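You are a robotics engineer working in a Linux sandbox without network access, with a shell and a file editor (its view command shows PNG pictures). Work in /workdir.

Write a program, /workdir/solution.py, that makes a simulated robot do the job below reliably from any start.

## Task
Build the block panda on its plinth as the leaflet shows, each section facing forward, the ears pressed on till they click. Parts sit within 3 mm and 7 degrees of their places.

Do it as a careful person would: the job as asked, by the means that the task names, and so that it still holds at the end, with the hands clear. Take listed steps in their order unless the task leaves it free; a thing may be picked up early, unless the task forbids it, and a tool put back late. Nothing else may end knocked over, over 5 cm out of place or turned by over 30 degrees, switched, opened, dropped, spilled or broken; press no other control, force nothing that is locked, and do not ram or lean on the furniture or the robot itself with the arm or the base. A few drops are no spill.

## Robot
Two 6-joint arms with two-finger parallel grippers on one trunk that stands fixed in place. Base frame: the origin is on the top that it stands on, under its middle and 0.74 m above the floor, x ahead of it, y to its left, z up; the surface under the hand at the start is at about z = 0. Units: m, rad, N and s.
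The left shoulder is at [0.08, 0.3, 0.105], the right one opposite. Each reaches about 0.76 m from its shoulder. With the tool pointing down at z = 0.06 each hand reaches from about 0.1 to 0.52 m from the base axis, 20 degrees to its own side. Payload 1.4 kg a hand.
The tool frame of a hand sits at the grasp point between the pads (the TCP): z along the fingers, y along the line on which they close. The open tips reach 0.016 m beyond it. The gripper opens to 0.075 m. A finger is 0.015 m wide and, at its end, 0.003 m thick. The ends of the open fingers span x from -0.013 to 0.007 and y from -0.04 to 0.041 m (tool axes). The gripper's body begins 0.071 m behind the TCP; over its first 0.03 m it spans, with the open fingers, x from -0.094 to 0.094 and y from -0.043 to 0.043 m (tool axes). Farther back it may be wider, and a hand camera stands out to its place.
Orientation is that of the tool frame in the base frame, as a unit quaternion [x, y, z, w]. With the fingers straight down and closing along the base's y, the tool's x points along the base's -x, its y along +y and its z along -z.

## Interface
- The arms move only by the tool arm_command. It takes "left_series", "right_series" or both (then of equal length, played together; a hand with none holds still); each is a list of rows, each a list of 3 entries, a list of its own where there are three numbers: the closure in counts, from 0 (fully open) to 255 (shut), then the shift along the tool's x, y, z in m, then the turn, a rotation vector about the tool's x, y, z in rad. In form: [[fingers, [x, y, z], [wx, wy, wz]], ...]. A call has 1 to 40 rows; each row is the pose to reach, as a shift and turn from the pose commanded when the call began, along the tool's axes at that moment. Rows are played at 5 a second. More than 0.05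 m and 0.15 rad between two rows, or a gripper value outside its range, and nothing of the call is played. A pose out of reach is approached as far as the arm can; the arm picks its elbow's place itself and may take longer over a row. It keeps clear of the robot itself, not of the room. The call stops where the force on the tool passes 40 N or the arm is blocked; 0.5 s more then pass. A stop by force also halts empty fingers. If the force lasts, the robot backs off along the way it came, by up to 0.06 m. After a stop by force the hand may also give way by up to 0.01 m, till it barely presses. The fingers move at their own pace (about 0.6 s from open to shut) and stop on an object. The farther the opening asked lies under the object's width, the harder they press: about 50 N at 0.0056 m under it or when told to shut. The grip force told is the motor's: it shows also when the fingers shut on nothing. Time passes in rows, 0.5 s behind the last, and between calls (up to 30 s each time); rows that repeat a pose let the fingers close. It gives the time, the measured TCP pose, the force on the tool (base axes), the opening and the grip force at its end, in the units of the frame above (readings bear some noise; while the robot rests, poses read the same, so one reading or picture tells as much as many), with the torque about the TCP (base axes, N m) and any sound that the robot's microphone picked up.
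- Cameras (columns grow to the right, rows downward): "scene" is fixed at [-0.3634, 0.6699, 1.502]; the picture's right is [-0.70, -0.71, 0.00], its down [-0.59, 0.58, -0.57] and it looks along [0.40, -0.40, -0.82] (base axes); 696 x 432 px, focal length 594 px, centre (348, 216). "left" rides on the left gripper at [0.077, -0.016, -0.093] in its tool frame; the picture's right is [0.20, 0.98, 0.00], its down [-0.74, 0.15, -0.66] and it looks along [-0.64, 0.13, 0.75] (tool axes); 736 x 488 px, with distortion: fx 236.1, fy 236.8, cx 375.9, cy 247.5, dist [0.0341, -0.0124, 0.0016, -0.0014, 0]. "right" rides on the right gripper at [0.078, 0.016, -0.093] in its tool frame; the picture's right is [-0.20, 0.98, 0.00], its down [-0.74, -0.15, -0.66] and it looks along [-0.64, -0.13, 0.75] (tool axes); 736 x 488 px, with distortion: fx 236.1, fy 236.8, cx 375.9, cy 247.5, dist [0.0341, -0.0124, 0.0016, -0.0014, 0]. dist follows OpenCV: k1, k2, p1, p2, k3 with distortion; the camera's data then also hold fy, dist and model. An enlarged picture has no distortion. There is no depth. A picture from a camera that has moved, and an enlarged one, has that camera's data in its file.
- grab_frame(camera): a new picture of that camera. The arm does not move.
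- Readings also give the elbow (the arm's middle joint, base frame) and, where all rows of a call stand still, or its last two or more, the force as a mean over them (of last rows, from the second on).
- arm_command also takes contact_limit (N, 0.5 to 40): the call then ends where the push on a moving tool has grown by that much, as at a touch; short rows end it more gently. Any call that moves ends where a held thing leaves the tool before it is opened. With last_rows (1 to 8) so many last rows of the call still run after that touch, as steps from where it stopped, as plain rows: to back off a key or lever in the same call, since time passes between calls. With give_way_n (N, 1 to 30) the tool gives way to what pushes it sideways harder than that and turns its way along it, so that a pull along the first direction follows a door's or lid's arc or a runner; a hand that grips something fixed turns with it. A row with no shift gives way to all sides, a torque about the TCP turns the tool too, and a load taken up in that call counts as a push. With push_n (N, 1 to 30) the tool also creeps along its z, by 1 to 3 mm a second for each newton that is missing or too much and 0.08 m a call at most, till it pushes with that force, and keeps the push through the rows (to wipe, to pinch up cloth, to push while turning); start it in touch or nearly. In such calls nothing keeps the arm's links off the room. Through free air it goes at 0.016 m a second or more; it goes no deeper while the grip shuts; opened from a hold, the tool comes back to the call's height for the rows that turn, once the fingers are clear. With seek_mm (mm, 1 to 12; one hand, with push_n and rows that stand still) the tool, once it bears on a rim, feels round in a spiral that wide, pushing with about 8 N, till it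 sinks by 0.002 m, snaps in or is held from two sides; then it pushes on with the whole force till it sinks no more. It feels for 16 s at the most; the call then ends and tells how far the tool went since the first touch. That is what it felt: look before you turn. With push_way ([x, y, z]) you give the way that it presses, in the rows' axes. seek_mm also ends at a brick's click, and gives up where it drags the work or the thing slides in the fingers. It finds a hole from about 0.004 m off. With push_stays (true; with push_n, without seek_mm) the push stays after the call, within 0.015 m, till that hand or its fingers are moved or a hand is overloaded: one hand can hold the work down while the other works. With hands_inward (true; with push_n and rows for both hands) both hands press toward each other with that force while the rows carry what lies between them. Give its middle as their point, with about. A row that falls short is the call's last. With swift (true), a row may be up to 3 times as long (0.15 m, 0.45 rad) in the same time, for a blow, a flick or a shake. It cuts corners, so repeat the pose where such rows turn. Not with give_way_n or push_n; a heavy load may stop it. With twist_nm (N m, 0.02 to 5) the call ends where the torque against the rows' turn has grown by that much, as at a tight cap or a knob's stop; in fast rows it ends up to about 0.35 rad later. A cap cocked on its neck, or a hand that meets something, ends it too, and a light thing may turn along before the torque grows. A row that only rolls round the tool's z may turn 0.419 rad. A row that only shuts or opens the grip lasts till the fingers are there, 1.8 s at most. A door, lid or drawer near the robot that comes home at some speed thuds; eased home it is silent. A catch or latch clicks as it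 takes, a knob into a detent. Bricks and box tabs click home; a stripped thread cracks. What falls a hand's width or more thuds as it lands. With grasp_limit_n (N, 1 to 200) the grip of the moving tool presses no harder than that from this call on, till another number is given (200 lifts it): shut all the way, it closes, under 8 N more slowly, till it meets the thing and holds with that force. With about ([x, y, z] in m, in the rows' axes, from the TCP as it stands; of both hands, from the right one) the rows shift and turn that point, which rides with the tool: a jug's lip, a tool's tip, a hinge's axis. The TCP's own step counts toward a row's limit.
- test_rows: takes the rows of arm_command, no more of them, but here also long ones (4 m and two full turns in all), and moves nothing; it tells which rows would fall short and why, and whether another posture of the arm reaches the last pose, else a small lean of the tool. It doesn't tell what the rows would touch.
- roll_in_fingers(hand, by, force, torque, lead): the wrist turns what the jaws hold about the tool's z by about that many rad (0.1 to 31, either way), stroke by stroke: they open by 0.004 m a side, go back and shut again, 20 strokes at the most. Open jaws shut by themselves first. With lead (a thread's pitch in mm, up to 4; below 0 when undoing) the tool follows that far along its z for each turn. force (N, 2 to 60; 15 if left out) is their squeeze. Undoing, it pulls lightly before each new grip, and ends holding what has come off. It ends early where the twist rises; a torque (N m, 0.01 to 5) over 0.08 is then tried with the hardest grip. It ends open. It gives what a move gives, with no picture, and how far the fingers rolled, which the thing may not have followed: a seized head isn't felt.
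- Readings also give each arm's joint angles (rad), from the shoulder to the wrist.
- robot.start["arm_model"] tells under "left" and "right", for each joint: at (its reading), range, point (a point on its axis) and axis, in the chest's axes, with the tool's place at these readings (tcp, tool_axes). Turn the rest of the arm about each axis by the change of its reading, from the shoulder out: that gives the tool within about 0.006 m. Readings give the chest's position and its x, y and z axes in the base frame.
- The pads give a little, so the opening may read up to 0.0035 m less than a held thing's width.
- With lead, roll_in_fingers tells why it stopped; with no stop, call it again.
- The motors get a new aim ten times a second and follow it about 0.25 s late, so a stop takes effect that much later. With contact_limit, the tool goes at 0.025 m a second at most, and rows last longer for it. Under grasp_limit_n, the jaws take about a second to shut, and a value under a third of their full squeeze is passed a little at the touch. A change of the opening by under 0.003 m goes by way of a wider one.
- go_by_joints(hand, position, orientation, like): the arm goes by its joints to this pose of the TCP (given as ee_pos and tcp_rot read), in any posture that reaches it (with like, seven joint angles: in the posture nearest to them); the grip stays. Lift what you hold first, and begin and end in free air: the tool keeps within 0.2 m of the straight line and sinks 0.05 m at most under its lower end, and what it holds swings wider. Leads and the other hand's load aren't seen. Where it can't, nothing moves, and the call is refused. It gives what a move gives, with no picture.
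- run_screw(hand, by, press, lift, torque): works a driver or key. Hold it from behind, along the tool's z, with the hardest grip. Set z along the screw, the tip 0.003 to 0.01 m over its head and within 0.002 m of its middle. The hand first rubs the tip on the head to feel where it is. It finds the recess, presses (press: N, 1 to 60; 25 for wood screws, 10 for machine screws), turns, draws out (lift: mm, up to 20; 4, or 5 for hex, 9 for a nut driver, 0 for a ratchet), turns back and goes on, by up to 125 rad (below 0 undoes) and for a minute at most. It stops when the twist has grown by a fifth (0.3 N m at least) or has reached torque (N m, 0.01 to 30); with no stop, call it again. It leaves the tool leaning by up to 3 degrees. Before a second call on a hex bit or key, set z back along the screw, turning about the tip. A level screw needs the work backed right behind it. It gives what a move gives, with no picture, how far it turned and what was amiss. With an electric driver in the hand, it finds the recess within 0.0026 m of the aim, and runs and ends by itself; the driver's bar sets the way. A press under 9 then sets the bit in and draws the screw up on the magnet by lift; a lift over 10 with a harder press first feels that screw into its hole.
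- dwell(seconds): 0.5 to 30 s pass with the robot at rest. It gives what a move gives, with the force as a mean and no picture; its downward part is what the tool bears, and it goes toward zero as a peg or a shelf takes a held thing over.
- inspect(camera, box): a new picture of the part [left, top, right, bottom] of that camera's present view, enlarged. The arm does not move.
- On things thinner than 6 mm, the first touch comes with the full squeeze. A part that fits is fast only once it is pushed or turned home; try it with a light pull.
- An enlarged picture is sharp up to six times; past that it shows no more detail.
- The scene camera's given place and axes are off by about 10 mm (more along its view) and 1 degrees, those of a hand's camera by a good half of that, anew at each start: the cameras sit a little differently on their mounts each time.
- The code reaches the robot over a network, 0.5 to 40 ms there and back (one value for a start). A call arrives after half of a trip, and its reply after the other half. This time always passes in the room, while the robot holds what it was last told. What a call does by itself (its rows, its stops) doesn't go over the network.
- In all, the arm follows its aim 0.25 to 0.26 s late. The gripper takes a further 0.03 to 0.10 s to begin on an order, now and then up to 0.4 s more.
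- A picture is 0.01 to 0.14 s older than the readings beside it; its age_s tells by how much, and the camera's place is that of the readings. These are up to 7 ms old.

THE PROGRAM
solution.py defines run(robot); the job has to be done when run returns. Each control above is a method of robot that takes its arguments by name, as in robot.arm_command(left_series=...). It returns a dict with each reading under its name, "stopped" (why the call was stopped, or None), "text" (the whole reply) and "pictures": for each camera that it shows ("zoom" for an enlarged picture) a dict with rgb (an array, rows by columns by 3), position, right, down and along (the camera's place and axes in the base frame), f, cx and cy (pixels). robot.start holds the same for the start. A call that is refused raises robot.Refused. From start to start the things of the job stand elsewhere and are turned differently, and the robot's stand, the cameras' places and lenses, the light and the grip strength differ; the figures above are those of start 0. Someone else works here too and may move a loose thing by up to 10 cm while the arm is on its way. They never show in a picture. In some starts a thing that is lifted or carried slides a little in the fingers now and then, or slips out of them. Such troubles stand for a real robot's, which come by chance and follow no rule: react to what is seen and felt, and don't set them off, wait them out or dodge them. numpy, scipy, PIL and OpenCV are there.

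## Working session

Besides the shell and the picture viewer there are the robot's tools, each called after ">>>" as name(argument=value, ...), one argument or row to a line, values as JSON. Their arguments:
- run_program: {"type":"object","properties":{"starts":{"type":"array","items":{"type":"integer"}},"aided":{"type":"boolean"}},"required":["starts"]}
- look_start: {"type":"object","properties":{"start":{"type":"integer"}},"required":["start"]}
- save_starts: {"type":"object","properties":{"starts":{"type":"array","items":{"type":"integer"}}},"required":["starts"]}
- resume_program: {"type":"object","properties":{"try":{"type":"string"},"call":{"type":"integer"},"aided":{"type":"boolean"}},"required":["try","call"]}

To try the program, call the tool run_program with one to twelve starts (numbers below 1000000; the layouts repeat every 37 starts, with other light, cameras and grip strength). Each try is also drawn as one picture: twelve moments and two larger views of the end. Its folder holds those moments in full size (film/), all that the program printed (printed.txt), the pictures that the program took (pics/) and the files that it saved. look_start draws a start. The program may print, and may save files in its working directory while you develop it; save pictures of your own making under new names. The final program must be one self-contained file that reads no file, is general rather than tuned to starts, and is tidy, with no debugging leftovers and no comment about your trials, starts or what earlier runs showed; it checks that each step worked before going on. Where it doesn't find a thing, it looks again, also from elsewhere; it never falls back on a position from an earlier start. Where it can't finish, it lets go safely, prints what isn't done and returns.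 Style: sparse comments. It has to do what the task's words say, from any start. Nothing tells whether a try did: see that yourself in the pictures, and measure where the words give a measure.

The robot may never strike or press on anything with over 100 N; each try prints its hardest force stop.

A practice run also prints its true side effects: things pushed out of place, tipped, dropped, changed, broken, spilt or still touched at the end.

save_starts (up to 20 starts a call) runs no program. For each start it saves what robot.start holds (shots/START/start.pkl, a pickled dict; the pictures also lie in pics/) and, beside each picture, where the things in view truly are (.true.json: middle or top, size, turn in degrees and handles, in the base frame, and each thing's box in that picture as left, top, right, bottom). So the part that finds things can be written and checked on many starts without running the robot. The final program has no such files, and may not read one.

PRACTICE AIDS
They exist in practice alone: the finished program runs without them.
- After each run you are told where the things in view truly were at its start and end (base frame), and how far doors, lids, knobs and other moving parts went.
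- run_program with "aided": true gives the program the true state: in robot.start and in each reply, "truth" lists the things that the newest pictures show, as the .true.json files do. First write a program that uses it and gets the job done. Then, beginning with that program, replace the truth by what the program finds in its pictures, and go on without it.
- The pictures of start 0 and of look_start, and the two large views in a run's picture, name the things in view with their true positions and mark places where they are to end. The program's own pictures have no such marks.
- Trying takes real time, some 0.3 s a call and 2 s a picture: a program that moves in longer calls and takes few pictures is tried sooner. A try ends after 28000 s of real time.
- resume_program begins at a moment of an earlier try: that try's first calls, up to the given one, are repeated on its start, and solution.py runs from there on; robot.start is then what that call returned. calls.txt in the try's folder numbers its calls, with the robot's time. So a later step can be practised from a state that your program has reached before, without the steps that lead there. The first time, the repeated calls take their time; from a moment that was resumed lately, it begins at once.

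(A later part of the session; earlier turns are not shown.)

```bash
cd /workdir; cat src/g_arm.py src/i_job.py
```

```text
# ---------------------------------------------------------------- driving an arm

class Trouble(Exception):
    """A step has not worked as it should."""


class Moved(Trouble):
    """Loose parts are not where the plan took them to be."""


class Lost(Trouble):
    """The plinth is not where it was."""


class Arm(Chain):
    def __init__(self, robot, hand):
        super().__init__(hand)
        self.robot, self.counts, self.gains = robot, 0, np.ones(3)
        self.take_in(robot.start)
        picture = robot.start['pictures'][hand]
        self.K = self.view_of(picture, HERE).K
        self.size = np.array(picture['rgb'].shape[1::-1])
        axes = Rotation.from_matrix(np.c_[picture['right'], picture['down'], picture['along']]).as_matrix()
        self.mount = self.fitted_mount = inv(self.tool()) @ frame(picture['position'], axes)

    def take_in(self, reply):
        self.reply = reply
        self.reading = np.delete(reply[self.hand + '_joint angles'], 2)
        self.q, self.gap = self.reading + self.offsets, reply[self.hand + '_finger_gap']

    def camera(self, reading=None):
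        return self.tool((self.reading if reading is None else reading) + self.offsets) @ self.mount

    def play(self, path, **options):
        """Plays one row for each set of joint angles; tells why it was stopped, if it was."""
        while len(path):
            back = inv(self.tool(self.reading))
            steps = [back @ self.tool(q - self.offsets) for q in path[:40]]
            rows = [[self.counts, M[:3, 3].tolist(), rotvec(M).tolist()] for M in steps]
            rows = list(itertools.takewhile(lambda row: norm(row[2]) < 2.8, rows))
            self.take_in(self.robot.arm_command(**{self.hand + '_series': rows}, **options))
            if self.reply['stopped']:
                return self.reply['stopped']
            path = path[len(rows):]
            if len(path):
                path = self.eased(path[:1])[:-1] + path
        return None

    def eased(self, points):
        """Rows along straight lines of the joints, easing in and out of each."""
        path = [self.q]
        for q in points:
            start = path[-1]
            poses = [self.tool(p) for p in np.linspace(start, q, 9)]
            pace = max(max(norm(d[:3]) / .045, norm(d[3:]) / .135) for d in map(offset, poses, poses[1:]))
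            n = int(8 * pace) + 3
            speed = np.minimum(np.minimum(np.arange(1, n + 1), np.arange(n, 0, -1)), 2)
            path += [start + (q - start) * share for share in np.cumsum(speed) / speed.sum()]
        return path[1:]

    def line(self, M, pivot=None, step=12 * MM, **options):
        """Goes straight to a near pose, as far as it can be reached."""
        start = self.tool()
        d = offset(start, M)
        n = int(max(norm(d[:3]) / step, norm(d[3:]) / .06)) + 1
        path = [self.solve(nudge(start, d * k / n), pivot)[0] for k in range(1, n + 1)]
        path = list(itertools.takewhile(lambda q: q is not None, path))
        if not path or norm(d[:3]) > .15:
            return 'out of reach'
        return self.play(path + path[-1:], **options)

    def open_to(self, gap):
        self.counts = int(np.clip(round(255 * (1 - gap / WIDEST)), 0, 255))

    def opening(self):
        return WIDEST * (1 - self.counts / 255)

    def set_fingers(self, gap):
        self.open_to(gap)
        self.play([self.q] * 3)

    def view_of(self, picture, pose):
        K = np.array([[picture['f'], 0, picture['cx']], [0, picture.get('fy', picture['f']), picture['cy']], [0, 0, 1]])
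        rgb = np.clip(picture['rgb'] * np.float32(self.gains), 0, 255)
        view = View(rgb.astype(np.float32), K, pose)
        if np.any(picture.get('dist', 0)):
            view.rgb, view.valid = (cv2.undistort(a, K, np.array(picture['dist'])) for a in (view.rgb, view.valid))
        return view

    def shoot(self, points=None):
        """A whole picture, or one enlarged around these points."""
        if points is None:
            return self.view_of(self.robot.grab_frame(camera=self.hand)['pictures'][self.hand], self.camera())
        X = apply(inv(self.camera()), points) @ self.K.T
        uv = np.clip(X[:, :2] / np.maximum(X[:, 2:], .01), 0, self.size)
        return self.enlarge((uv.min(0) + uv.max(0)) / 2, np.clip((np.ptp(uv, axis=0) / self.size).max(), 1 / 6, .9))

    def enlarge(self, middle, share):
        size = self.size * share
        corner = np.clip(middle - size / 2, 0, self.size - size)
        reply = self.robot.inspect(camera=self.hand, box=[int(v) for v in (*corner, *corner + size)])
        return self.view_of(reply['pictures']['zoom'], self.camera())

    def hide_hand(self, view, bodies=()):
        """Masks what the hand hides."""
        tool = view.pose @ inv(self.mount)
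        d = Drawing(view, [(s, tool @ M) for s, M in fingers(self.gap)] + list(bodies), False)
        hidden = np.isin(d.body, (0, 1))[d.face] | view.cover([solid(tool, (-.094, -.052, -.1), (.008, .052, -.062))])
        view.valid = view.valid * ~grown(hidden, view.K[0, 0] * .014)
        return view

    def find_mount(self, views):
        """Where the camera truly sits, from the open fingers in pictures with different backgrounds."""
        view = View(np.max([v.rgb for v in views], 0), views[0].K, self.mount)
        tips = np.array([0, 0, .016])
        small = view.scaled(.25)
        dark = np.float32(np.clip(4.45 - colour_features(small.rgb)[..., 0], -.4, .4))[..., None] * np.ones(6, np.float32)
        way = unit(tips - self.mount[:3, 3])
        trials = []
        for depth in (-.012, -.006, 0, .006, .012):
            score, uv = slide(small, dark, [(s, frame(way * depth) @ M) for s, M in fingers(self.gap)], 22)
            ray = unit(small.rays(small.project(tips) + uv))
            trials.append((score, self.mount[:3, 3] + ray * (norm(tips - self.mount[:3, 3]) + depth)))
        hand = Rigid(frame(max(trials, key=lambda t: t[0])[1]), [(s, frame(-tips) @ M) for s, M in fingers(self.gap)],
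                     spread(6, .4))
        view.valid[int(view.project([.006, 0, -.028])[1]):] = 0
        align(view, [hand], [], [(k, blur, False, False, 1) for k, blur in
                                 ((.25, 2), (.25, 2), (.25, 1.5), (.5, 2), (.5, 1.5), (1, 1.5), (1, 1))])
        self.mount = self.fitted_mount = frame(tips) @ inv(hand.pose) @ self.mount


Sighting = collections.namedtuple('Sighting', 'arm reading thing relative weight')
JOINT_AXES = [(2, -1), (1, 0), (1, 0), (1, 0), (0, 1), (2, 1)]


def cross_matrix(v):
    return np.cross(np.eye(3), v)


def sighting(arm, thing, rigid, camera):
    """A thing's pose as seen from the camera, weighted by the fit and by how loosely the arm holds its pose."""
    lever = np.block([[np.eye(3), -cross_matrix(rigid.pose[:3, 3] - camera[:3, 3])], [np.zeros((3, 3)), np.eye(3)]])
    variance = 4 * np.linalg.inv(rigid.seen + spread(30, 10)) + lever @ np.linalg.inv(spread(1.5, .3)) @ lever.T
    return Sighting(arm, arm.reading, thing, inv(camera) @ rigid.pose, np.linalg.inv(variance))


def calibrate(arms, sightings, level_of):
    """Finds the joints' zero offsets and the things' poses that agree best with all sightings."""
    things = list(dict.fromkeys(s.thing for s in sightings))
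    n = 12 * len(arms)
    for _ in range(5):
        H, g = np.zeros((n + 6 * len(things),) * 2), np.zeros(n + 6 * len(things))

        def add(columns, J, weight, error, robust=True):
            if robust:
                weight = weight / (1 + error @ weight @ error / 20)
            H[np.ix_(columns, columns)] += J.T @ weight @ J
            g[columns] -= J.T @ weight @ error

        for k, arm in enumerate(arms):
            add(12 * k + np.arange(6), np.eye(6), np.eye(6) / (2.5 * DEG) ** 2, arm.offsets, False)
            add(12 * k + np.arange(6, 12), np.eye(6), spread(.6, .6), offset(HERE, arm.mount @ inv(arm.fitted_mount)), False)
        for k, thing in enumerate(things):
            level, doubt = level_of(thing)
            error = [0, 0, thing.pose[2, 3] - level, *np.cross([0, 0, 1], thing.pose[:3, 2])]
            add(n + 6 * k + np.arange(6), np.eye(6), spread([1e4, 1e4, doubt], [.5, .5, 1e4]) * thing.upright(), np.array(error))
        for s in sightings:
            L = links(s.arm.hand, s.reading + s.arm.offsets)
            seen = L[-1] @ s.arm.mount @ s.relative
            axes = [M[:3, a] * (sign * SIDE[s.arm.hand] or 1) for M, (a, sign) in zip(L, JOINT_AXES)] + list(L[-1][:3, :3].T)
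            turns = [np.r_[np.cross(a, seen[:3, 3] - M[:3, 3]), a] for a, M in zip(axes, L + [L[-1]] * 2)]
            J = np.c_[np.array(turns[:6]).T, np.r_[L[-1][:3, :3], np.zeros((3, 3))], np.array(turns[6:]).T, -np.eye(6)]
            add(np.r_[12 * arms.index(s.arm) + np.arange(12), n + 6 * things.index(s.thing) + np.arange(6)],
                J, s.weight, offset(s.thing.pose, seen))
        step = np.linalg.solve(H, g)
        for arm, d in zip(arms, step[:n].reshape(-1, 12)):
            arm.offsets = arm.offsets + d[:6]
            arm.mount, arm.q = nudge(HERE, d[6:]) @ arm.mount, arm.reading + arm.offsets
        for thing, d in zip(things, step[n:].reshape(-1, 6)):
            thing.pose = nudge(thing.pose, d)
# ---------------------------------------------------------------- building

OVER_PEGS = PEG_HEIGHT + 3.5 * MM
LENIENT = CARES[-1]


def in_axes(M, belief):
    """A belief given in the axes of M, in the base's axes."""
    R = np.kron(np.eye(2), M[:3, :3])
    return R @ belief @ R.T


def misplaced(shape, pose, goal):
    """How far the part's underside is from its place: to the side, and above it."""
    feet = corners(shape.lo, shape.hi)[::2] * [.7, .7, 1]
    d = apply(inv(goal) @ pose, feet) - feet
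    return norm(d[:, :2]).max(), d[:, 2].max()


class Load:
    """A part between the fingers; grip is its pose in the tool's frame."""

    def __init__(self, arm, thing, grip, play):
        self.arm, self.thing, self.grip, self.play, self.width = arm, thing, grip, play, arm.gap

    def pose(self):
        return self.arm.tool() @ self.grip

    def tool_for(self, pose):
        return pose @ inv(self.grip)

    def balls(self):
        return moved(self.grip, part_balls(self.thing.shape))

    def holds(self):
        return holds_of([inv(self.grip)], self.width)

    def gone(self):
        return self.arm.gap < self.width - 10 * MM

    def rigid(self):
        return Rigid(self.pose(), [(self.thing.shape, HERE)], in_axes(self.arm.tool(), spread([1, .15, 1], [.15, 1.5, .15])))

    def fit(self, view, rigid, others):
        """Finds the part in the fingers, in which it may have slid or swung."""
        pad = self.arm.tool() @ frame(PAD)
        slips = [offset(rigid.pose, pad @ shift(x * MM, 0, z * MM) @ turn(1, a * DEG) @ inv(pad) @ rigid.pose)
                 for x, z, a in [(0, 6, 0), (0, 12, 0), (0, -6, 0), (6, 0, 0), (-6, 0, 0), (0, 0, 14), (0, 0, -14)]]
        m = refit(view, rigid, others, slips)
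        self.grip = inv(self.arm.tool()) @ rigid.pose
        return m


class Job:
    def __init__(self, robot):
        self.room = Room()
        self.arms = [Arm(robot, hand) for hand in HANDS]
        self.arms[0].other, self.arms[1].other = self.arms[::-1]
        self.planner = Planner(self.room, self.arms)
        self.sight = Sight(self.room, self.arms, self.planner)
        self.load = None

    def close_view(self, arm, body, held=()):
        """An enlarged picture of that body."""
        points = apply(body[1], body[0].corners)
        middle = (points.min(0) + points.max(0)) / 2
        view = arm.hide_hand(arm.shoot((points[:, None] + .012 * AROUND).reshape(-1, 3)), held)
        return view.facing(middle, 1.1 * norm(points - middle).max() + .012, PIXEL)

    def check_hold(self):
        if self.load and self.load.gone():
            raise Trouble(f'the {self.load.thing.kind} has slipped out of the fingers')

    def hover(self, arm, tool, tolerance, tries=3, pivot=None):
        """Goes to a near pose in free air, and makes up for what the soft joints fall short."""
        for _ in range(tries):
            stopped = arm.line(tool, pivot, contact_limit=20)
            self.check_hold()
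            left = offset(arm.tool(), tool)
            if stopped and norm(left[:3]) > 6 * MM:
                raise Trouble(f'the {arm.hand} hand was stopped')
            if stopped or norm(left[:2]) < tolerance:
                break

    def rise(self, arm, height):
        arm.line(shift(z=height) @ arm.tool())
        self.check_hold()

    def locate(self, arm, thing):
        """Finds a loose part as this hand sees it from close by."""
        view = self.close_view(arm, thing.body())
        others = self.sight.neighbours(view, [thing])
        rigid = Rigid(thing.pose, [(thing.shape, HERE)], spread([6, 6, 4], [2, 2, 6]))
        m = refit(view, rigid, others, level_starts(6 * MM))
        if m.edges < .18 or m.colour < .6:
            self.sight.forget(thing)
            raise Moved(f'the {thing.kind} is not where it was')
        align(view, [rigid], others, FINE)
        thing.pose = rigid.pose

    def approach(self, plan):
        """Brings the open hand over the part, and makes sure that all lies as it did."""
        thing, arm = plan.thing, plan.arm
        tool = thing.pose @ plan.hold['pose']
        arm.open_to(plan.hold['width'] + 2 * plan.care.play)
        self.sight.travel(arm, arm.solve(shift(z=rise_above(thing.shape, thing.pose, tool)) @ tool)[0])
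        before = {t: t.pose for t in self.room.things}
        self.sight.scan(arm)
        if thing in self.room.things:
            self.locate(arm, thing)
        if set(before) != set(self.room.things) or any(apart(t.pose, pose) > 12 * MM for t, pose in before.items()):
            raise Moved('a part has been moved')

    def take(self, plan):
        self.approach(plan)
        thing, arm, width = plan.thing, plan.arm, plan.hold['width']
        tool = thing.pose @ plan.hold['pose']
        self.hover(arm, shift(z=rise_above(thing.shape, thing.pose, tool) - 9 * MM) @ tool, .4 * plan.care.play)
        stops = 0
        for _ in range(3):
            stops += bool(arm.line(tool, step=6 * MM, contact_limit=14))
            left = offset(arm.tool(), tool)
            if stops > 1 or abs(left[2]) < 1.5 * MM and norm(left[:2]) < 2 * MM:
                break
        if norm(left[:3]) > 4 * MM:
            raise Trouble(f'the fingers do not get round the {thing.kind}')
        grip = inv(arm.tool()) @ thing.pose
        arm.set_fingers(0)
        if not width - 9 * MM - 12 * MM * plan.care.askew < arm.gap < width + 6 * MM:
            arm.set_fingers(width + 2 * plan.care.play)
            raise Trouble(f'the {thing.kind} is not between the fingers')
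        self.load = load = Load(arm, thing, grip, plan.care.play)
        self.room.things.remove(thing)
        self.room.held.append(thing)
        self.rise(arm, 30 * MM)
        rigid = Rigid(load.pose(), [(thing.shape, HERE)], spread(4, 8))
        view = self.close_view(arm, rigid.placed()[0], rigid.placed())
        others = self.sight.neighbours(view)
        if load.fit(view, rigid, others).edges < .15:
            raise Trouble(f'the {thing.kind} does not lie in the fingers as it should')
        align(view, [rigid], others, FINE)
        load.grip = inv(arm.tool()) @ rigid.pose

    def carry(self, pose):
        """Takes the part to that pose in free air."""
        load = self.load
        q = load.arm.solve(load.tool_for(pose))[0]
        if q is None:
            raise Trouble(f'the {load.arm.hand} arm does not reach with the {load.thing.kind}')
        self.sight.travel(load.arm, q, load.balls())
        self.check_hold()

    def can_set(self, pose):
        """Whether the part, as it now lies in the fingers, can be set down at that pose."""
        load = self.load
        return self.planner.passes(load.arm, load.thing, pose, load.holds()[0], LENIENT)

    def see_stack(self, arm, thing, n, first=False):
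        """Fits the part and the stack in one picture; gives the part's pose and its place as this hand sees them."""
        room, load = self.room, self.load
        part = load.rigid() if load else Rigid(thing.pose, [(thing.shape, HERE)], spread(2, 2))
        view = arm.hide_hand(arm.enlarge(arm.size * [.5, 0], .74), part.placed())
        belief = spread(3, 1) if first else spread(1.2, .3)
        self.sight.fit_stack(view, n, belief, part.placed(), level_starts(*[4 * MM, 9 * MM][:1 + first]))
        built, loose = room.built(), self.sight.neighbours(view, room.built().values())
        others = [t.body() for t in built.values()] + loose
        m = load.fit(view, part, others) if load else refit(view, part, others, level_starts(4 * MM))
        if m.seen > .5 and m.edges < .08:
            raise Trouble(f'the {thing.kind} is not where it should be')
        base = built.pop(STEPS[n].base)
        own = Rigid(base.pose, [(base.shape, HERE)], spread([.4, .4, .2], [.1, .1, .4]))
        align(view, [own, part], [t.body() for t in built.values()] + loose, FINE)
        if load:
            load.grip = inv(arm.tool()) @ part.pose
        return part.pose, own.pose @ inv(STEPS[base.step].place) @ STEPS[n].place

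    def seat(self, n):
        """Lines the part up over its pegs and lowers it onto them."""
        load = self.load
        arm, thing = load.arm, load.thing
        pose, goal = self.see_stack(arm, thing, n, True)
        for _ in range(4):
            for _ in range(5):
                if not self.can_set(goal):
                    raise Trouble(f'the {thing.kind} has slid too far in the fingers')
                self.hover(arm, load.tool_for(goal @ shift(z=OVER_PEGS)), 1 * MM, 2, goal[:3, 3])
                pose, goal = self.see_stack(arm, thing, n)
                if misplaced(thing.shape, pose, goal)[0] < 1.4 * MM:
                    break
            arm.line(load.tool_for(goal @ shift(z=-3 * MM)), goal[:3, 3], 3 * MM, contact_limit=12)
            self.check_hold()
            pose, goal = self.see_stack(arm, thing, n)
            aside, height = misplaced(thing.shape, pose, goal)
            if aside < 3.5 * MM and height < (5 * MM if thing.kind == 'ear' else 2.8 * MM):
                return pose
        raise Trouble(f'the {thing.kind} does not go onto its pegs')

    def press_home(self, arm):
        """Presses straight down; tells whether a click was heard."""
        for force in (20, 30):
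            arm.play([arm.q] * 10, push_n=force, push_way=(-arm.tool()[2, :3]).tolist())
            if 'click' in arm.reply['text']:
                return True
        return False

    def put_on(self, goal, n):
        load, room = self.load, self.room
        arm, thing = load.arm, load.thing
        if abs(heading(inv(room.place(n)) @ goal)) > 1.5:
            load.grip = load.grip @ HALF_TURN
        self.carry(room.place(n) @ frame(STEPS[n].aside + [0, 0, HOVER]))
        pose = self.seat(n)
        if thing.kind == 'ear':
            self.press_home(arm)
            pose, goal = self.see_stack(arm, thing, n)
        self.let_go(pose)
        room.things.remove(thing)
        try:
            thing.pose, goal = self.see_stack(arm, thing, n)
        finally:
            room.things.append(thing)
        aside, height = misplaced(thing.shape, thing.pose, goal)
        if aside > 3 * MM or height > 2.5 * MM:
            raise Trouble(f'the {thing.kind} does not sit in its place')
        thing.step, thing.pose = n, room.place(n)

    def let_go(self, pose):
        load, self.load = self.load, None
        arm, thing = load.arm, load.thing
        thing.pose = pose
        arm.set_fingers(arm.gap + 2 * load.play + 1.5 * MM)
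        self.room.held.remove(thing)
        self.room.things.append(thing)
        self.rise(arm, rise_above(thing.shape, pose, arm.tool()))

    def put_down(self, goal=None):
        """Stands the part on the table: at the goal if that can be done, else wherever it can."""
        load = self.load
        arm, thing = load.arm, load.thing
        if goal is None or not self.can_set(goal):
            thing.pose = load.pose()
            plans = (self.planner.by_table(thing, [], care, takes={arm: load.holds()}) for care in CARES)
            plan = next(filter(None, plans), None)
            if plan is None:
                raise Trouble(f'there is no place to set the {thing.kind} down')
            goal = plan.goal
        self.carry(shift(z=HOVER) @ goal)
        self.hover(arm, load.tool_for(shift(z=10 * MM) @ goal), 2 * MM)
        arm.line(load.tool_for(shift(z=-5 * MM) @ goal), step=4 * MM, contact_limit=8)
        self.check_hold()
        self.let_go(load.pose())
        self.locate(arm, thing)

    def advance(self, n):
        """Makes one move toward that step of the leaflet."""
        kind = STEPS[n].kind
        if not self.room.loose(kind) and not self.sight.search(lambda: self.room.loose(kind)):
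            raise Trouble(f'the {kind} is not to be found')
        goal = self.room.place(n)
        plan = self.planner.next_move(self.room.loose(kind), [goal] + [goal @ HALF_TURN] * (kind in SYMMETRIC))
        if plan is None:
            raise Trouble(f'there is no way to take the {kind}')
        self.take(plan)
        if plan.final and self.can_set(plan.goal):
            self.put_on(plan.goal, n)
        else:
            self.put_down(None if plan.final else plan.goal)

    def recover(self, trouble):
        """Gets the hand free and empty, and finds out how things lie now."""
        load = self.load
        if load:
            load.arm.play([load.arm.q] * 3)
        if load and load.gone():
            self.load = None
            self.room.held.remove(load.thing)
            self.sight.suspect(load.pose()[:3, 3])
        for arm in self.arms:
            if arm.clear(arm.q, arm.gap, self.room.obstacles(), self.load and self.load.balls()) < 10 * MM:
                self.rise(arm, 30 * MM)
        if self.load:
            self.put_down()
        if not isinstance(trouble, Moved):
            self.sight.find_stack()
        self.sight.search(lambda: not self.sight.missing(), 10)

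    def build(self):
        self.sight.survey()
        trouble, count = None, collections.Counter()
        while (n := len(self.room.built())) < len(STEPS):
            count[n] += 1
            if count[n] > 14:
                raise trouble or Trouble(f'the {STEPS[n].kind} could not be put on')
            try:
                if trouble:
                    self.recover(trouble)
                trouble = None
                self.advance(n)
            except Trouble as new:
                trouble = new
                print(f'Step {n + 1}: {trouble}.')

    def park(self):
        for arm in self.arms:
            if abs(arm.q - PARKED).max() > .2:
                self.sight.travel(arm, PARKED)


def run(robot):
    job = Job(robot)
    try:
        job.build()
        print('The panda is built.')
    except Trouble as trouble:
        print(f'Not done: {trouble}.')
    job.park()
```

```bash
cd /workdir; cat src/h_sight.py
```

```text
# ---------------------------------------------------------------- finding things

KIT = collections.Counter(s.kind for s in STEPS)
KINDS_OF = {WHITE: ('hip', 'belly', 'snout', 'eyes', 'head'), BLACK: ('arm', 'leg', 'foot', 'shoulder', 'ear'),
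            RED: ('scarf',), BROWN: ('plinth',)}
TIPPED = [turn(0, np.pi / 2), turn(0, -np.pi / 2), turn(1, np.pi / 2), turn(1, -np.pi / 2), turn(0, np.pi)]
PIXEL = .35 * MM
SURE = 900
CELLS = GRID[2::4, 2::4].reshape(-1, 3)
Guess = collections.namedtuple('Guess', 'score kind rigid match')


def lying(shape, way):
    """The pose of a part turned that way, resting on the ground with its middle over the origin."""
    M = way @ frame(-shape.middle)
    return shift(z=-apply(M, shape.corners)[:, 2].min()) @ M


def around(point, radius):
    return point + radius * AROUND


def slid(view, gain, shape, pose, reach):
    """The score and pose of the part where it fits best, moved level by so much at most."""
    middle = apply(pose, shape.middle)
    pixels = reach * view.K[0, 0] / norm(middle - view.pose[:3, 3])
    score, uv = slide(view, gain, [(shape, pose)], int(pixels) + 1)
    return score, frame(view.on_level(view.project(middle) + uv, middle[2]) - middle) @ pose


def alike(a, b):
    """Whether two guesses mean the same."""
    D = inv(a.rigid.pose) @ b.rigid.pose
    ways = [D, D @ HALF_TURN] if a.kind in SYMMETRIC else [D]
    return a.kind == b.kind and any(norm(rotvec(W)) < 25 * DEG for W in ways)


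def guesses(view, point, reach, kinds, ways, level, others, belief):
    """What lies at that point and how, the likeliest first."""
    small = view.scaled(.25)
    gain, trials = gains(small, others), []
    for kind, way in itertools.product(kinds, ways):
        shape = SHAPES[kind]
        rest = shift(z=level) @ lying(shape, way)
        spot = view.on_level(view.project(point), apply(rest, shape.middle)[2]) * [1, 1, 0]
        yaws = np.arange(0, 180 if kind in SYMMETRIC else 360, 12) * DEG
        ring = [slid(small, gain, shape, frame(spot) @ turn(2, yaw) @ rest, reach) for yaw in yaws]
        trials += [(score, kind, pose) for k, (score, pose) in enumerate(ring)
                   if score > 0 and score >= max(ring[(k + n) % len(ring)][0] for n in (-2, -1, 1, 2))]
    trials.sort(key=lambda t: -t[0])
    out = []
    for score, kind, pose in trials[:10]:
        if score > .8 * trials[0][0]:
            rigid = Rigid(pose, [(SHAPES[kind], HERE)], belief)
            align(view, [rigid], others, COARSE + MIDDLE)
            m = match(view.scaled(.5), rigid.placed(), others)
            out.append(Guess(m.gain - m.misfit, kind, rigid, m))
    return sorted(out, key=lambda g: -g.score)


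def outline_fit(frames, poses, inside, outside, evidence):
    """The pose at which the evidence is high at the points inside and low at those outside."""
    points, signs = np.r_[inside, outside], np.r_[np.ones(len(inside)) / len(inside), -np.ones(len(outside)) / len(outside)]
    score = 0
    for view in frames:
        field = cv2.copyMakeBorder(evidence(classify(view.rgb)) * view.valid, 1, 1, 1, 1, cv2.BORDER_CONSTANT)
        u, v = np.moveaxis(np.clip(view.project(apply(poses, points)) + 1.5, 0, np.add(view.size, 1)).astype(int), -1, 0)
        score = score + field[v, u] @ signs
    return poses[np.argmax(score)]


def viewpoints(arm, targets, rng):
    """Postures in which the camera looks down on one of the targets, with the hand well above the table."""
    n = 6000
    targets = rng.choice(targets, n)
    rays = rng.uniform([-.7, -.62, 1], [.7, -.45, 1], (n, 3))
    spots = apply(arm.mount, rays * (rng.uniform(.2, .36, n) / norm(rays))[:, None])
    M = np.tile(HERE, (n, 1, 1))
    angles = rng.uniform([-np.pi, -.75, -.5], [np.pi, .45, .5], (n, 3))
    M[:, :3, :3] = Rotation.from_euler('ZYX', angles).as_matrix() @ DOWN[:3, :3]
    M[:, :3, 3] = targets - (M[:, :3, :3] @ spots[..., None])[..., 0]
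    Q = joints_for(arm.hand, M)
    return Q[(arm.slack(Q) > 10 * DEG) & (M[:, 2, 3] > HEADROOM + 5 * MM) & (M[:, 0, 3] > -.03)][:300]


class Sight:
    """Looks around with the hand cameras and keeps the room up to date."""

    def __init__(self, room, arms, planner):
        self.room, self.arms, self.planner = room, arms, planner
        self.sightings, self.frames, self.puzzles, self.learning = [], [], [], True
        self.wanted, self.breadth = np.ones(len(CELLS)), .56

    def in_zone(self, points):
        """Whether the points lie over the part of the table that is searched."""
        x, y = np.moveaxis(points[..., :2] - ([.345, .05] if self.room.mat is None else self.room.mat[:2, 3]), -1, 0)
        return (points[..., 0] > -.075) & (x < MAT_TO_WALL - .025) & (abs(y) < self.breadth)

    def travel(self, arm, goal, load=None, without=()):
        """Takes the arm there; unless it is going to its rest, the other arm does so first."""
        if goal is not PARKED and abs(arm.other.q - PARKED).max() > .2:
            self.travel(arm.other, PARKED)
        points = self.planner.route(arm, goal, max(arm.gap, arm.opening()), load, without)
        if points is None:
            raise Trouble(f'the {arm.hand} arm finds no free way')
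        if arm.play(arm.eased(points)):
            raise Trouble(f'the {arm.hand} arm was stopped on its way')

    def quality(self, arm, Q, points):
        """How well each of the points shows from each of these postures; and the directions to the camera."""
        cameras = np.array([arm.tool(q) @ arm.mount for q in Q], np.float32)
        back = cameras[:, None, :3, 3] - np.float32(points)
        X = -back @ cameras[:, :3, :3]
        distance = norm(X)
        x, y = (X[..., k] / np.maximum(X[..., 2], 1e-3) for k in (0, 1))
        inside = (abs(x) < 1.1) & (y > -.92) & (y < -.26)
        back /= distance[..., None]
        return inside * np.clip((.45 - distance) / .15, 0, 1) * np.clip((back[..., 2] - .5) / .15, 0, 1), back

    def visit(self, targets, worth, arms=None, points=()):
        """Goes to the viewpoint of most worth that is free and has these points in open view; tells which arm went."""
        options = []
        for arm in arms or self.arms:
            Q = viewpoints(arm, targets, self.planner.rng)
            if len(Q):
                way = norm(Q - arm.q)
                value = worth(arm, Q) * (way > .5) / (1 + .05 * way + .25 * (abs(arm.other.q - PARKED).max() > .2))
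                options += [(v, arm, q) for v, q in zip(value, Q) if v > 0]
        S = self.room.obstacles()
        for _, arm, q in sorted(options, key=lambda o: -o[0]):
            eye = (arm.tool(q) @ arm.mount)[:3, 3]
            lines = [balls(p + np.outer(np.linspace(.2, 1, 20), eye - p), 0) for p in points]
            if (self.in_zone(arm.tool(q)[:3, 3]) and arm.clear(q, WIDEST, np.r_[S, arm.other.outline(PARKED)]) > .025
                    and all(clearance(B, S) > .004 for B in lines)):
                arm.open_to(WIDEST)
                self.travel(arm, q)
                return arm
        return None

    def look_at(self, points, facing=None, arms=None, open_view=True):
        """Brings a camera to where it sees all these points, if need be from before or behind along that axis."""
        def worth(arm, Q):
            quality, back = self.quality(arm, Q, points)
            square = 1 if facing is None else np.minimum(abs(back[:, 0] @ facing), .65) ** 2
            return quality.min(1) * square * self.planner.rng.uniform(.8, 1, len(Q))
        return self.visit(points[:1], worth, arms, points[:open_view])

    def picture(self, arm, points=None):
        """A picture with all but the open table masked."""
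        view = arm.hide_hand(arm.shoot(points))
        S = STAND[1:] + arm.other.outline() + arm.outline()[:2]
        if self.room.leaflet is not None:
            S += leaflet_solids(self.room.leaflet)
        view.valid *= ~view.cover(np.array(S) + np.eye(16)[15] * 2 * MM) & self.in_zone(view.on_level(view.pixels(), 0))
        return view

    def neighbours(self, view, without=()):
        """The known bodies that may show in the view."""
        def shows(t):
            distance = norm(t.middle() - view.pose[:3, 3])
            reach = 1.5 * (t.shape.radius + PEG_HEIGHT) * view.K[0, 0] / distance
            return (abs(view.project(t.middle()) - np.divide(view.size, 2)) < np.divide(view.size, 2) + reach).all()
        return [t.body() for t in self.room.things if t not in without and shows(t)]

    def level_of(self, thing):
        """How high an upright thing's base should be, and the doubt about that in mm."""
        if self.room.mat is None or thing is self.room.plinth:
            return MAT_SIZE[2] - thing.shape.lo[2], 3 if self.room.mat is None else .7
        levels = [self.room.level(p) for p in apply(thing.pose, corners(thing.shape.lo - .008, thing.shape.hi + .008))]
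        return np.mean(levels) - thing.shape.lo[2], .7 if np.ptp(levels) == 0 else 6

    def learn(self, arm, thing, rigid, camera):
        thing.pose = rigid.pose
        if self.learning:
            self.sightings.append(sighting(arm, thing, rigid, camera))

    def settle(self, view=None, arm=None):
        if self.learning:
            self.sightings = [s for s in self.sightings if s.thing in self.room.things]
            calibrate(self.arms, self.sightings, self.level_of)
        if view:
            view.pose = arm.camera()

    def blobs(self, view):
        """Patches of the parts' colours that nothing known explains: point, radius, colour, and whether they show whole."""
        p = classify(smooth(view.rgb, .7))
        ground = view.on_level(view.pixels(), .015)
        size = norm(ground - view.pose[:3, 3]) / view.K[0, 0]
        d = Drawing(view, self.neighbours(view), False)
        drawn = ~np.isin(d.colour[d.group], (OTHER,) if self.learning else (OTHER, BROWN))[d.face]
        free = (view.valid > .9) & (cv2.distanceTransform(np.uint8(~drawn), cv2.DIST_L2, 3) * size > 4 * MM) & (size < 2.2 * MM)
        inside = cv2.distanceTransform(np.uint8(np.pad(view.valid > .9, 1)), cv2.DIST_L2, 3)[1:-1, 1:-1] * size
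        out = []
        for colour in KINDS_OF:
            evidence = p[..., colour] + p[..., GREY] / 2 * (colour <= BLACK)
            depth = cv2.distanceTransform(np.uint8((smooth(evidence, 1.5) > .5) & free), cv2.DIST_L2, 3) * size
            count, label = cv2.connectedComponents(np.uint8(depth > 3.5 * MM))
            for k in (label == n for n in range(1, count)):
                if depth[k].max() > 7 * MM:
                    points = ground[k]
                    centre = points[np.argmin(norm(points - points.mean(0)) - depth[k])]
                    out.append((centre, norm(points - centre).max() + 4 * MM, colour, (inside[k] > 8 * MM).mean() > .9, k.sum()))
        return [b[:4] for b in sorted(out, key=lambda b: -b[4])]

    def identify(self, arm, point, radius, kinds, without=(), belief=spread([15, 15, 5], [2, 2, 15])):
        """Enlarges the spot and tells what lies there, with its lead over the next best guess."""
        radius = min(radius, max(SHAPES[k].radius for k in kinds)) + .03
        view = self.picture(arm, around(point, radius)).facing(point, radius, PIXEL * max(1, radius / .1))
        others, level, found = self.neighbours(view, without), self.room.level(point), []
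        for ways in ([HERE], TIPPED):
            if ways is not TIPPED or 'plinth' not in kinds and ('foot' in kinds or not found or found[0].match.edges < .36):
                found += guesses(view, point, radius / 2, kinds, ways, level, others, belief)
                found.sort(key=lambda g: -g.score)
        if not found or found[0].match.colour < .8:
            return None, 0
        align(view, [found[0].rigid], others, FINE)
        return found[0], min([found[0].score - g.score for g in found if not alike(g, found[0])], default=np.inf)

    def find_plinth(self, arm, view):
        """Finds the plinth with little trust in the arm's own geometry."""
        patch = next((b for b in self.blobs(view) if b[2] == BROWN and b[1] > .07), None)
        best, lead = self.identify(arm, patch[0], 1, ['plinth'], belief=spread(30, [6, 6, 15])) if patch else (None, 0)
        if not best or best.match.seen < .5 or lead < 500 or best.rigid.pose[2, 2] < .9:
            return False
        self.learn(arm, self.room.plinth, best.rigid, arm.camera())
        calibrate(self.arms, self.sightings, self.level_of)
        return True

    def get_bearings(self):
        """Finds the cameras' mounts, the plinth, the arms' zero offsets, the mat and the leaflet."""
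        room = self.room
        room.plinth = Thing('plinth', shift(.35, .05, .025))
        room.plinth.step = 0
        for arm in self.arms:
            arm.gains = colour_cast(arm.shoot().rgb)
            tips, found = [], 0
            for n in range(12):
                spot = room.plinth.middle() + self.planner.rng.uniform(-.03, .03, 3) * [1, 6, 0] * (n > 3 and not found)
                if found >= 3 or not self.look_at(np.r_[[spot], spot + AROUND * [.06, .06, 0]], arms=[arm]):
                    continue
                if len(tips) < 3:
                    tips.append(arm.shoot(apply(arm.tool(), corners((-.03, -.055, -.03), (.02, .055, .03)))))
                    if len(tips) == 3:
                        arm.find_mount(tips)
                found += self.find_plinth(arm, self.overview(arm))
            if not found:
                raise Trouble('the plinth is not to be seen')
        room.things.append(room.plinth)
        self.find_furniture()

    def overview(self, arm):
        view = self.picture(arm)
        if self.learning:
            self.frames.append((arm, arm.reading, view))
        return view

    def find_furniture(self):
        """Fits the mat and the leaflet to the pictures taken so far."""
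        for arm, reading, view in self.frames:
            view.pose = arm.camera(reading)
        views = [view.scaled(.5) for *_, view in self.frames]
        edge = skin([*-MAT_SIZE[:2] / 2, 0], [*MAT_SIZE[:2] / 2, .02], .02)
        out = np.sign(edge) * np.isclose(abs(edge), MAT_SIZE / 2) * [1, 1, 0]
        edge, out = edge[out.any(1)] * [1, 1, 0] + [0, 0, MAT_SIZE[2]], out[out.any(1)]
        mat = self.room.plinth.middle() * [1, 1, 0]
        for reach, band in ((.12, .03), (.02, .008)):
            poses = np.array([frame(mat + [x, y, 0]) for x in spaced(-reach, reach, reach / 8) for y in spaced(-reach, reach, reach / 8)])
            self.room.mat = outline_fit(views, poses, np.concatenate([edge - out * band * k for k in (.2, .6, 1)]),
                                        np.concatenate([edge + out * band * k for k in (.2, .6, 1)]),
                                        lambda p: p[..., MAT] - p[..., WOOD] - p[..., BROWN])
            mat = self.room.mat[:3, 3]
        w = LEAFLET_WIDTH / 2
        face = [[0, s * y, z] for s in (1, -1) for y in spaced(w - .055, w + .055, .01) for z in (.02, .05, .08)]
        face = apply(turn(1, LEAFLET_LEAN), face + [[0, y, z] for y in spaced(.01 - w, w - .01, .02) for z in (.008, .02)])
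        floor = [[x, y, 0] for y in spaced(-w, w, .02) for x in (-.008, -.02)]
        poses = np.array([frame(mat + [x, y, 0]) for x in spaced(.165, .24, .005) for y in spaced(-.15, .15, .005)])
        self.room.leaflet = outline_fit(views, poses, face[abs(face[:, 1]) < w], np.r_[face[abs(face[:, 1]) > w], floor],
                                        lambda p: .5 - p[..., MAT] - p[..., WOOD])

    def note_floor(self, arm, view):
        """Marks where the ground shows bare, and what need not be looked at again."""
        p = classify(smooth(view.rgb, .7))
        drawn = Drawing(view, self.neighbours(view), False).face > 0
        bare = (p[..., MAT] + p[..., WOOD] > .5) * view.valid
        points = GRID.reshape(-1, 3) + [0, 0, MAT_SIZE[2] / 2]
        near = norm(points - view.pose[:3, 3]) < .4
        u, v = np.clip(view.project(points) + 1.5, 0, np.add(view.size, 1)).astype(int).T
        self.room.floor += (np.pad(bare, 1)[v, u] * near).reshape(self.room.floor.shape)
        seen = np.pad(bare + drawn * .3, 1)[v, u].reshape(self.room.floor.shape)[2::4, 2::4].ravel() * near.reshape(self.room.floor.shape)[2::4, 2::4].ravel()
        self.wanted *= (1 - .9 * seen.clip(0, 1)) * (1 - .4 * self.quality(arm, [arm.q], CELLS)[0][0])

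    def recheck(self, arm, view):
        """Fits the loose things that should show in a whole picture, and forgets those that are gone."""
        for thing in list(self.room.things if self.learning else self.room.loose()):
            u, v = view.project(thing.middle()).astype(int)
            distance = norm(thing.middle() - view.pose[:3, 3])
            if not (0 <= u < view.size[0] and 0 <= v < view.size[1] and view.valid[v, u] and distance < .36):
                continue
            near = view.facing(thing.middle(), thing.shape.radius + .02, max(2 * PIXEL, thing.shape.radius / 100))
            others = self.neighbours(near, [thing])
            if match(near.scaled(.5), [thing.body()], others).seen < .85:
                continue
            rigid = Rigid(thing.pose, [(thing.shape, HERE)], spread([5, 5, 3], [2, 2, 4]))
            align(near, [rigid], others, [(.5, 2, False, True, 1), (.5, 1.5, True, False, 2), (1, 1.5, True, False, 2), (1, 1, True, False, 2)])
            m = match(near.scaled(.5), rigid.placed(), others)
            if m.colour > .8 and m.edges > .2:
                if self.learning or apart(rigid.pose, thing.pose) > 6 * MM:
                    self.learn(arm, thing, rigid, view.pose)
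            elif m.colour < .8 and m.edges < .2 and thing.step is None:
                self.forget(thing)

    def forget(self, thing):
        self.room.things.remove(thing)
        self.suspect(thing.middle())

    def suspect(self, point):
        """Has the search begin around there."""
        self.wanted += 10 * np.exp(-(norm(CELLS - point * [1, 1, 0]) / .12) ** 2)
        self.puzzles = [p for p in self.puzzles if norm((p - point)[:2]) > .15]

    def missing(self):
        return KIT - collections.Counter(t.kind for t in self.room.things + self.room.held)

    def admit(self, arm, guess, lead):
        """Enters a part into the room, in the stead of any that was thought to lie there."""
        thing = Thing(guess.kind, guess.rigid.pose)
        thing.lead = lead
        self.room.things = [t for t in self.room.things if t.step is not None or not thing.overlaps(t)] + [thing]
        self.learn(arm, thing, guess.rigid, arm.camera())
        return thing

    def scan(self, arm):
        """Takes in what the camera shows from where it is."""
        view = self.overview(arm)
        self.recheck(arm, view)
        self.settle(view, arm)
        self.note_floor(arm, view)
        tried = []
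        for _ in range(12):
            patch = next((b for b in self.blobs(view) if b[2] != BROWN and all(norm(b[0] - p) > .02 for p in tried)), None)
            if patch is None:
                break
            point, radius, colour, whole = patch
            tried.append(point)
            failures = sum(norm(p - point) < .04 for p in self.puzzles)
            kinds = [k for k in KINDS_OF[colour] if KIT[k] > sum(t.kind == k for t in self.room.built().values())]
            if not kinds or failures > 2 and not set(kinds) & set(self.missing()):
                continue
            best, lead = self.identify(arm, point, radius, kinds) if whole else (None, 0)
            if best and best.match.seen > .8 and best.match.edges > .25:
                self.admit(arm, best, lead)
                self.settle(view, arm)
            else:
                hopeless = whole and (not best or best.match.edges < .1)
                self.wanted += (norm(CELLS - point * [1, 1, 0]) < .03) * (.5 if hopeless else 3) / (1 + failures) ** 3
                self.puzzles.append(point)

    def second_look(self, thing):
        """Looks at a doubtful part from its front or back."""
        thing.looks += 1
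        arm = self.look_at(np.r_[[thing.middle()], around(thing.middle(), thing.shape.radius * .7)], thing.pose[:3, 1])
        if arm:
            colour = next(c for c in KINDS_OF if thing.kind in KINDS_OF[c])
            best, lead = self.identify(arm, thing.middle(), thing.shape.radius, KINDS_OF[colour], [thing])
            if not best or best.match.edges < .12:
                self.forget(thing)
            elif best.match.seen > .8 and best.match.edges > .25:
                same = alike(best, Guess(0, thing.kind, thing, None))
                if same or lead > thing.lead / 2:
                    self.room.things.remove(thing)
                    self.admit(arm, best, lead + thing.lead * same).looks = thing.looks
            self.scan(arm)

    def search(self, enough, views=40):
        """Looks around till that holds and no part is in doubt; tells whether it holds."""
        for n in range(views):
            count = collections.Counter(t.kind for t in self.room.things)
            doubtful = [t for t in self.room.loose() if t.looks < 3 and (t.lead < SURE or count[t.kind] > KIT[t.kind])]
            if doubtful and (enough() or sum(count.values()) >= len(STEPS)):
                self.second_look(min(doubtful, key=lambda t: (t.looks, t.lead)))
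            elif enough():
                return True
            else:
                if n % 20 == 19:
                    self.breadth = min(self.breadth + .1, .76)
                    self.wanted += self.likelihood()
                self.explore(self.wanted)
        return enough()

    def likelihood(self):
        """How likely a part is in each cell of the table."""
        away = abs(CELLS - self.room.mat[:3, 3] + [.045, 0, 0])
        behind = (abs(apply(inv(self.room.leaflet), CELLS)[:, :2] - [.2, 0]) < [.2, LEAFLET_WIDTH / 2]).all(1)
        return np.exp(-(away[:, 0] / .36) ** 4 - (away[:, 1] / self.breadth) ** 6) * ~behind + 1e-4

    def explore(self, wanted, arms=None):
        """Takes the view that shows the most of what is wanted."""
        wanted = wanted * self.in_zone(CELLS)
        targets = self.planner.rng.choice(CELLS, 500, p=wanted / wanted.sum())
        arm = self.visit(targets, lambda arm, Q: self.quality(arm, Q, targets)[0].mean(1), arms)
        if arm:
            self.scan(arm)

    def survey(self):
        self.get_bearings()
        self.wanted = self.likelihood()
        for arm in np.repeat(self.arms[::-1], 3):
            self.explore(self.wanted * (1.1 + SIDE[arm.hand] * np.tanh(CELLS[:, 1] / .1)), [arm])
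        self.search(lambda: not self.missing())
        self.find_furniture()
        self.settle()
        self.learning, self.frames = False, []

    def fit_stack(self, view, n, belief, others, starts):
        """Fits the plinth with all that is built on it, given a belief about the place of step n."""
        built, pivot, back = self.room.built().values(), self.room.place(n), inv(STEPS[n].place)
        stack = Rigid(pivot, [(t.shape, back @ STEPS[t.step].place) for t in built], belief)
        m = refit(view, stack, others + self.neighbours(view, built), starts, .18)
        way = offset(pivot, stack.pose)
        if m.edges < .11 or way @ belief @ way > 64:
            raise Lost('the plinth is not where it was')
        self.room.move_stack(stack.pose @ back)
        return m

    def find_stack(self):
        """Looks at the plinth from some way off, and searches for it if it has been moved."""
        plinth = self.room.plinth
        for n in range(6):
            spot = plinth.middle() + self.planner.rng.uniform(-.08, .08, 3) * [1, 1, 0] * (n > 1)
            arm = self.look_at(np.r_[[spot], spot + AROUND * [.06, .06, 0]], open_view=False)
            if not arm:
                continue
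            view = self.picture(arm)
            small, old = view.scaled(.5), plinth.pose
            gain = gains(small)
            moved_to = max((slid(small, gain, plinth.shape, old @ turn(2, a), .12) for a in np.arange(-40, 41, 4) * DEG),
                           key=lambda s: s[0])[1]
            for pose in (old, moved_to):
                self.room.move_stack(pose)
                try:
                    if self.fit_stack(view, 0, spread([8, 8, 3], [1, 1, 4]), [], level_starts(8 * MM)).edges > .18:
                        return self.scan(arm)
                except Lost:
                    pass
            self.room.move_stack(old)
        raise Trouble('the plinth is not to be seen')
```

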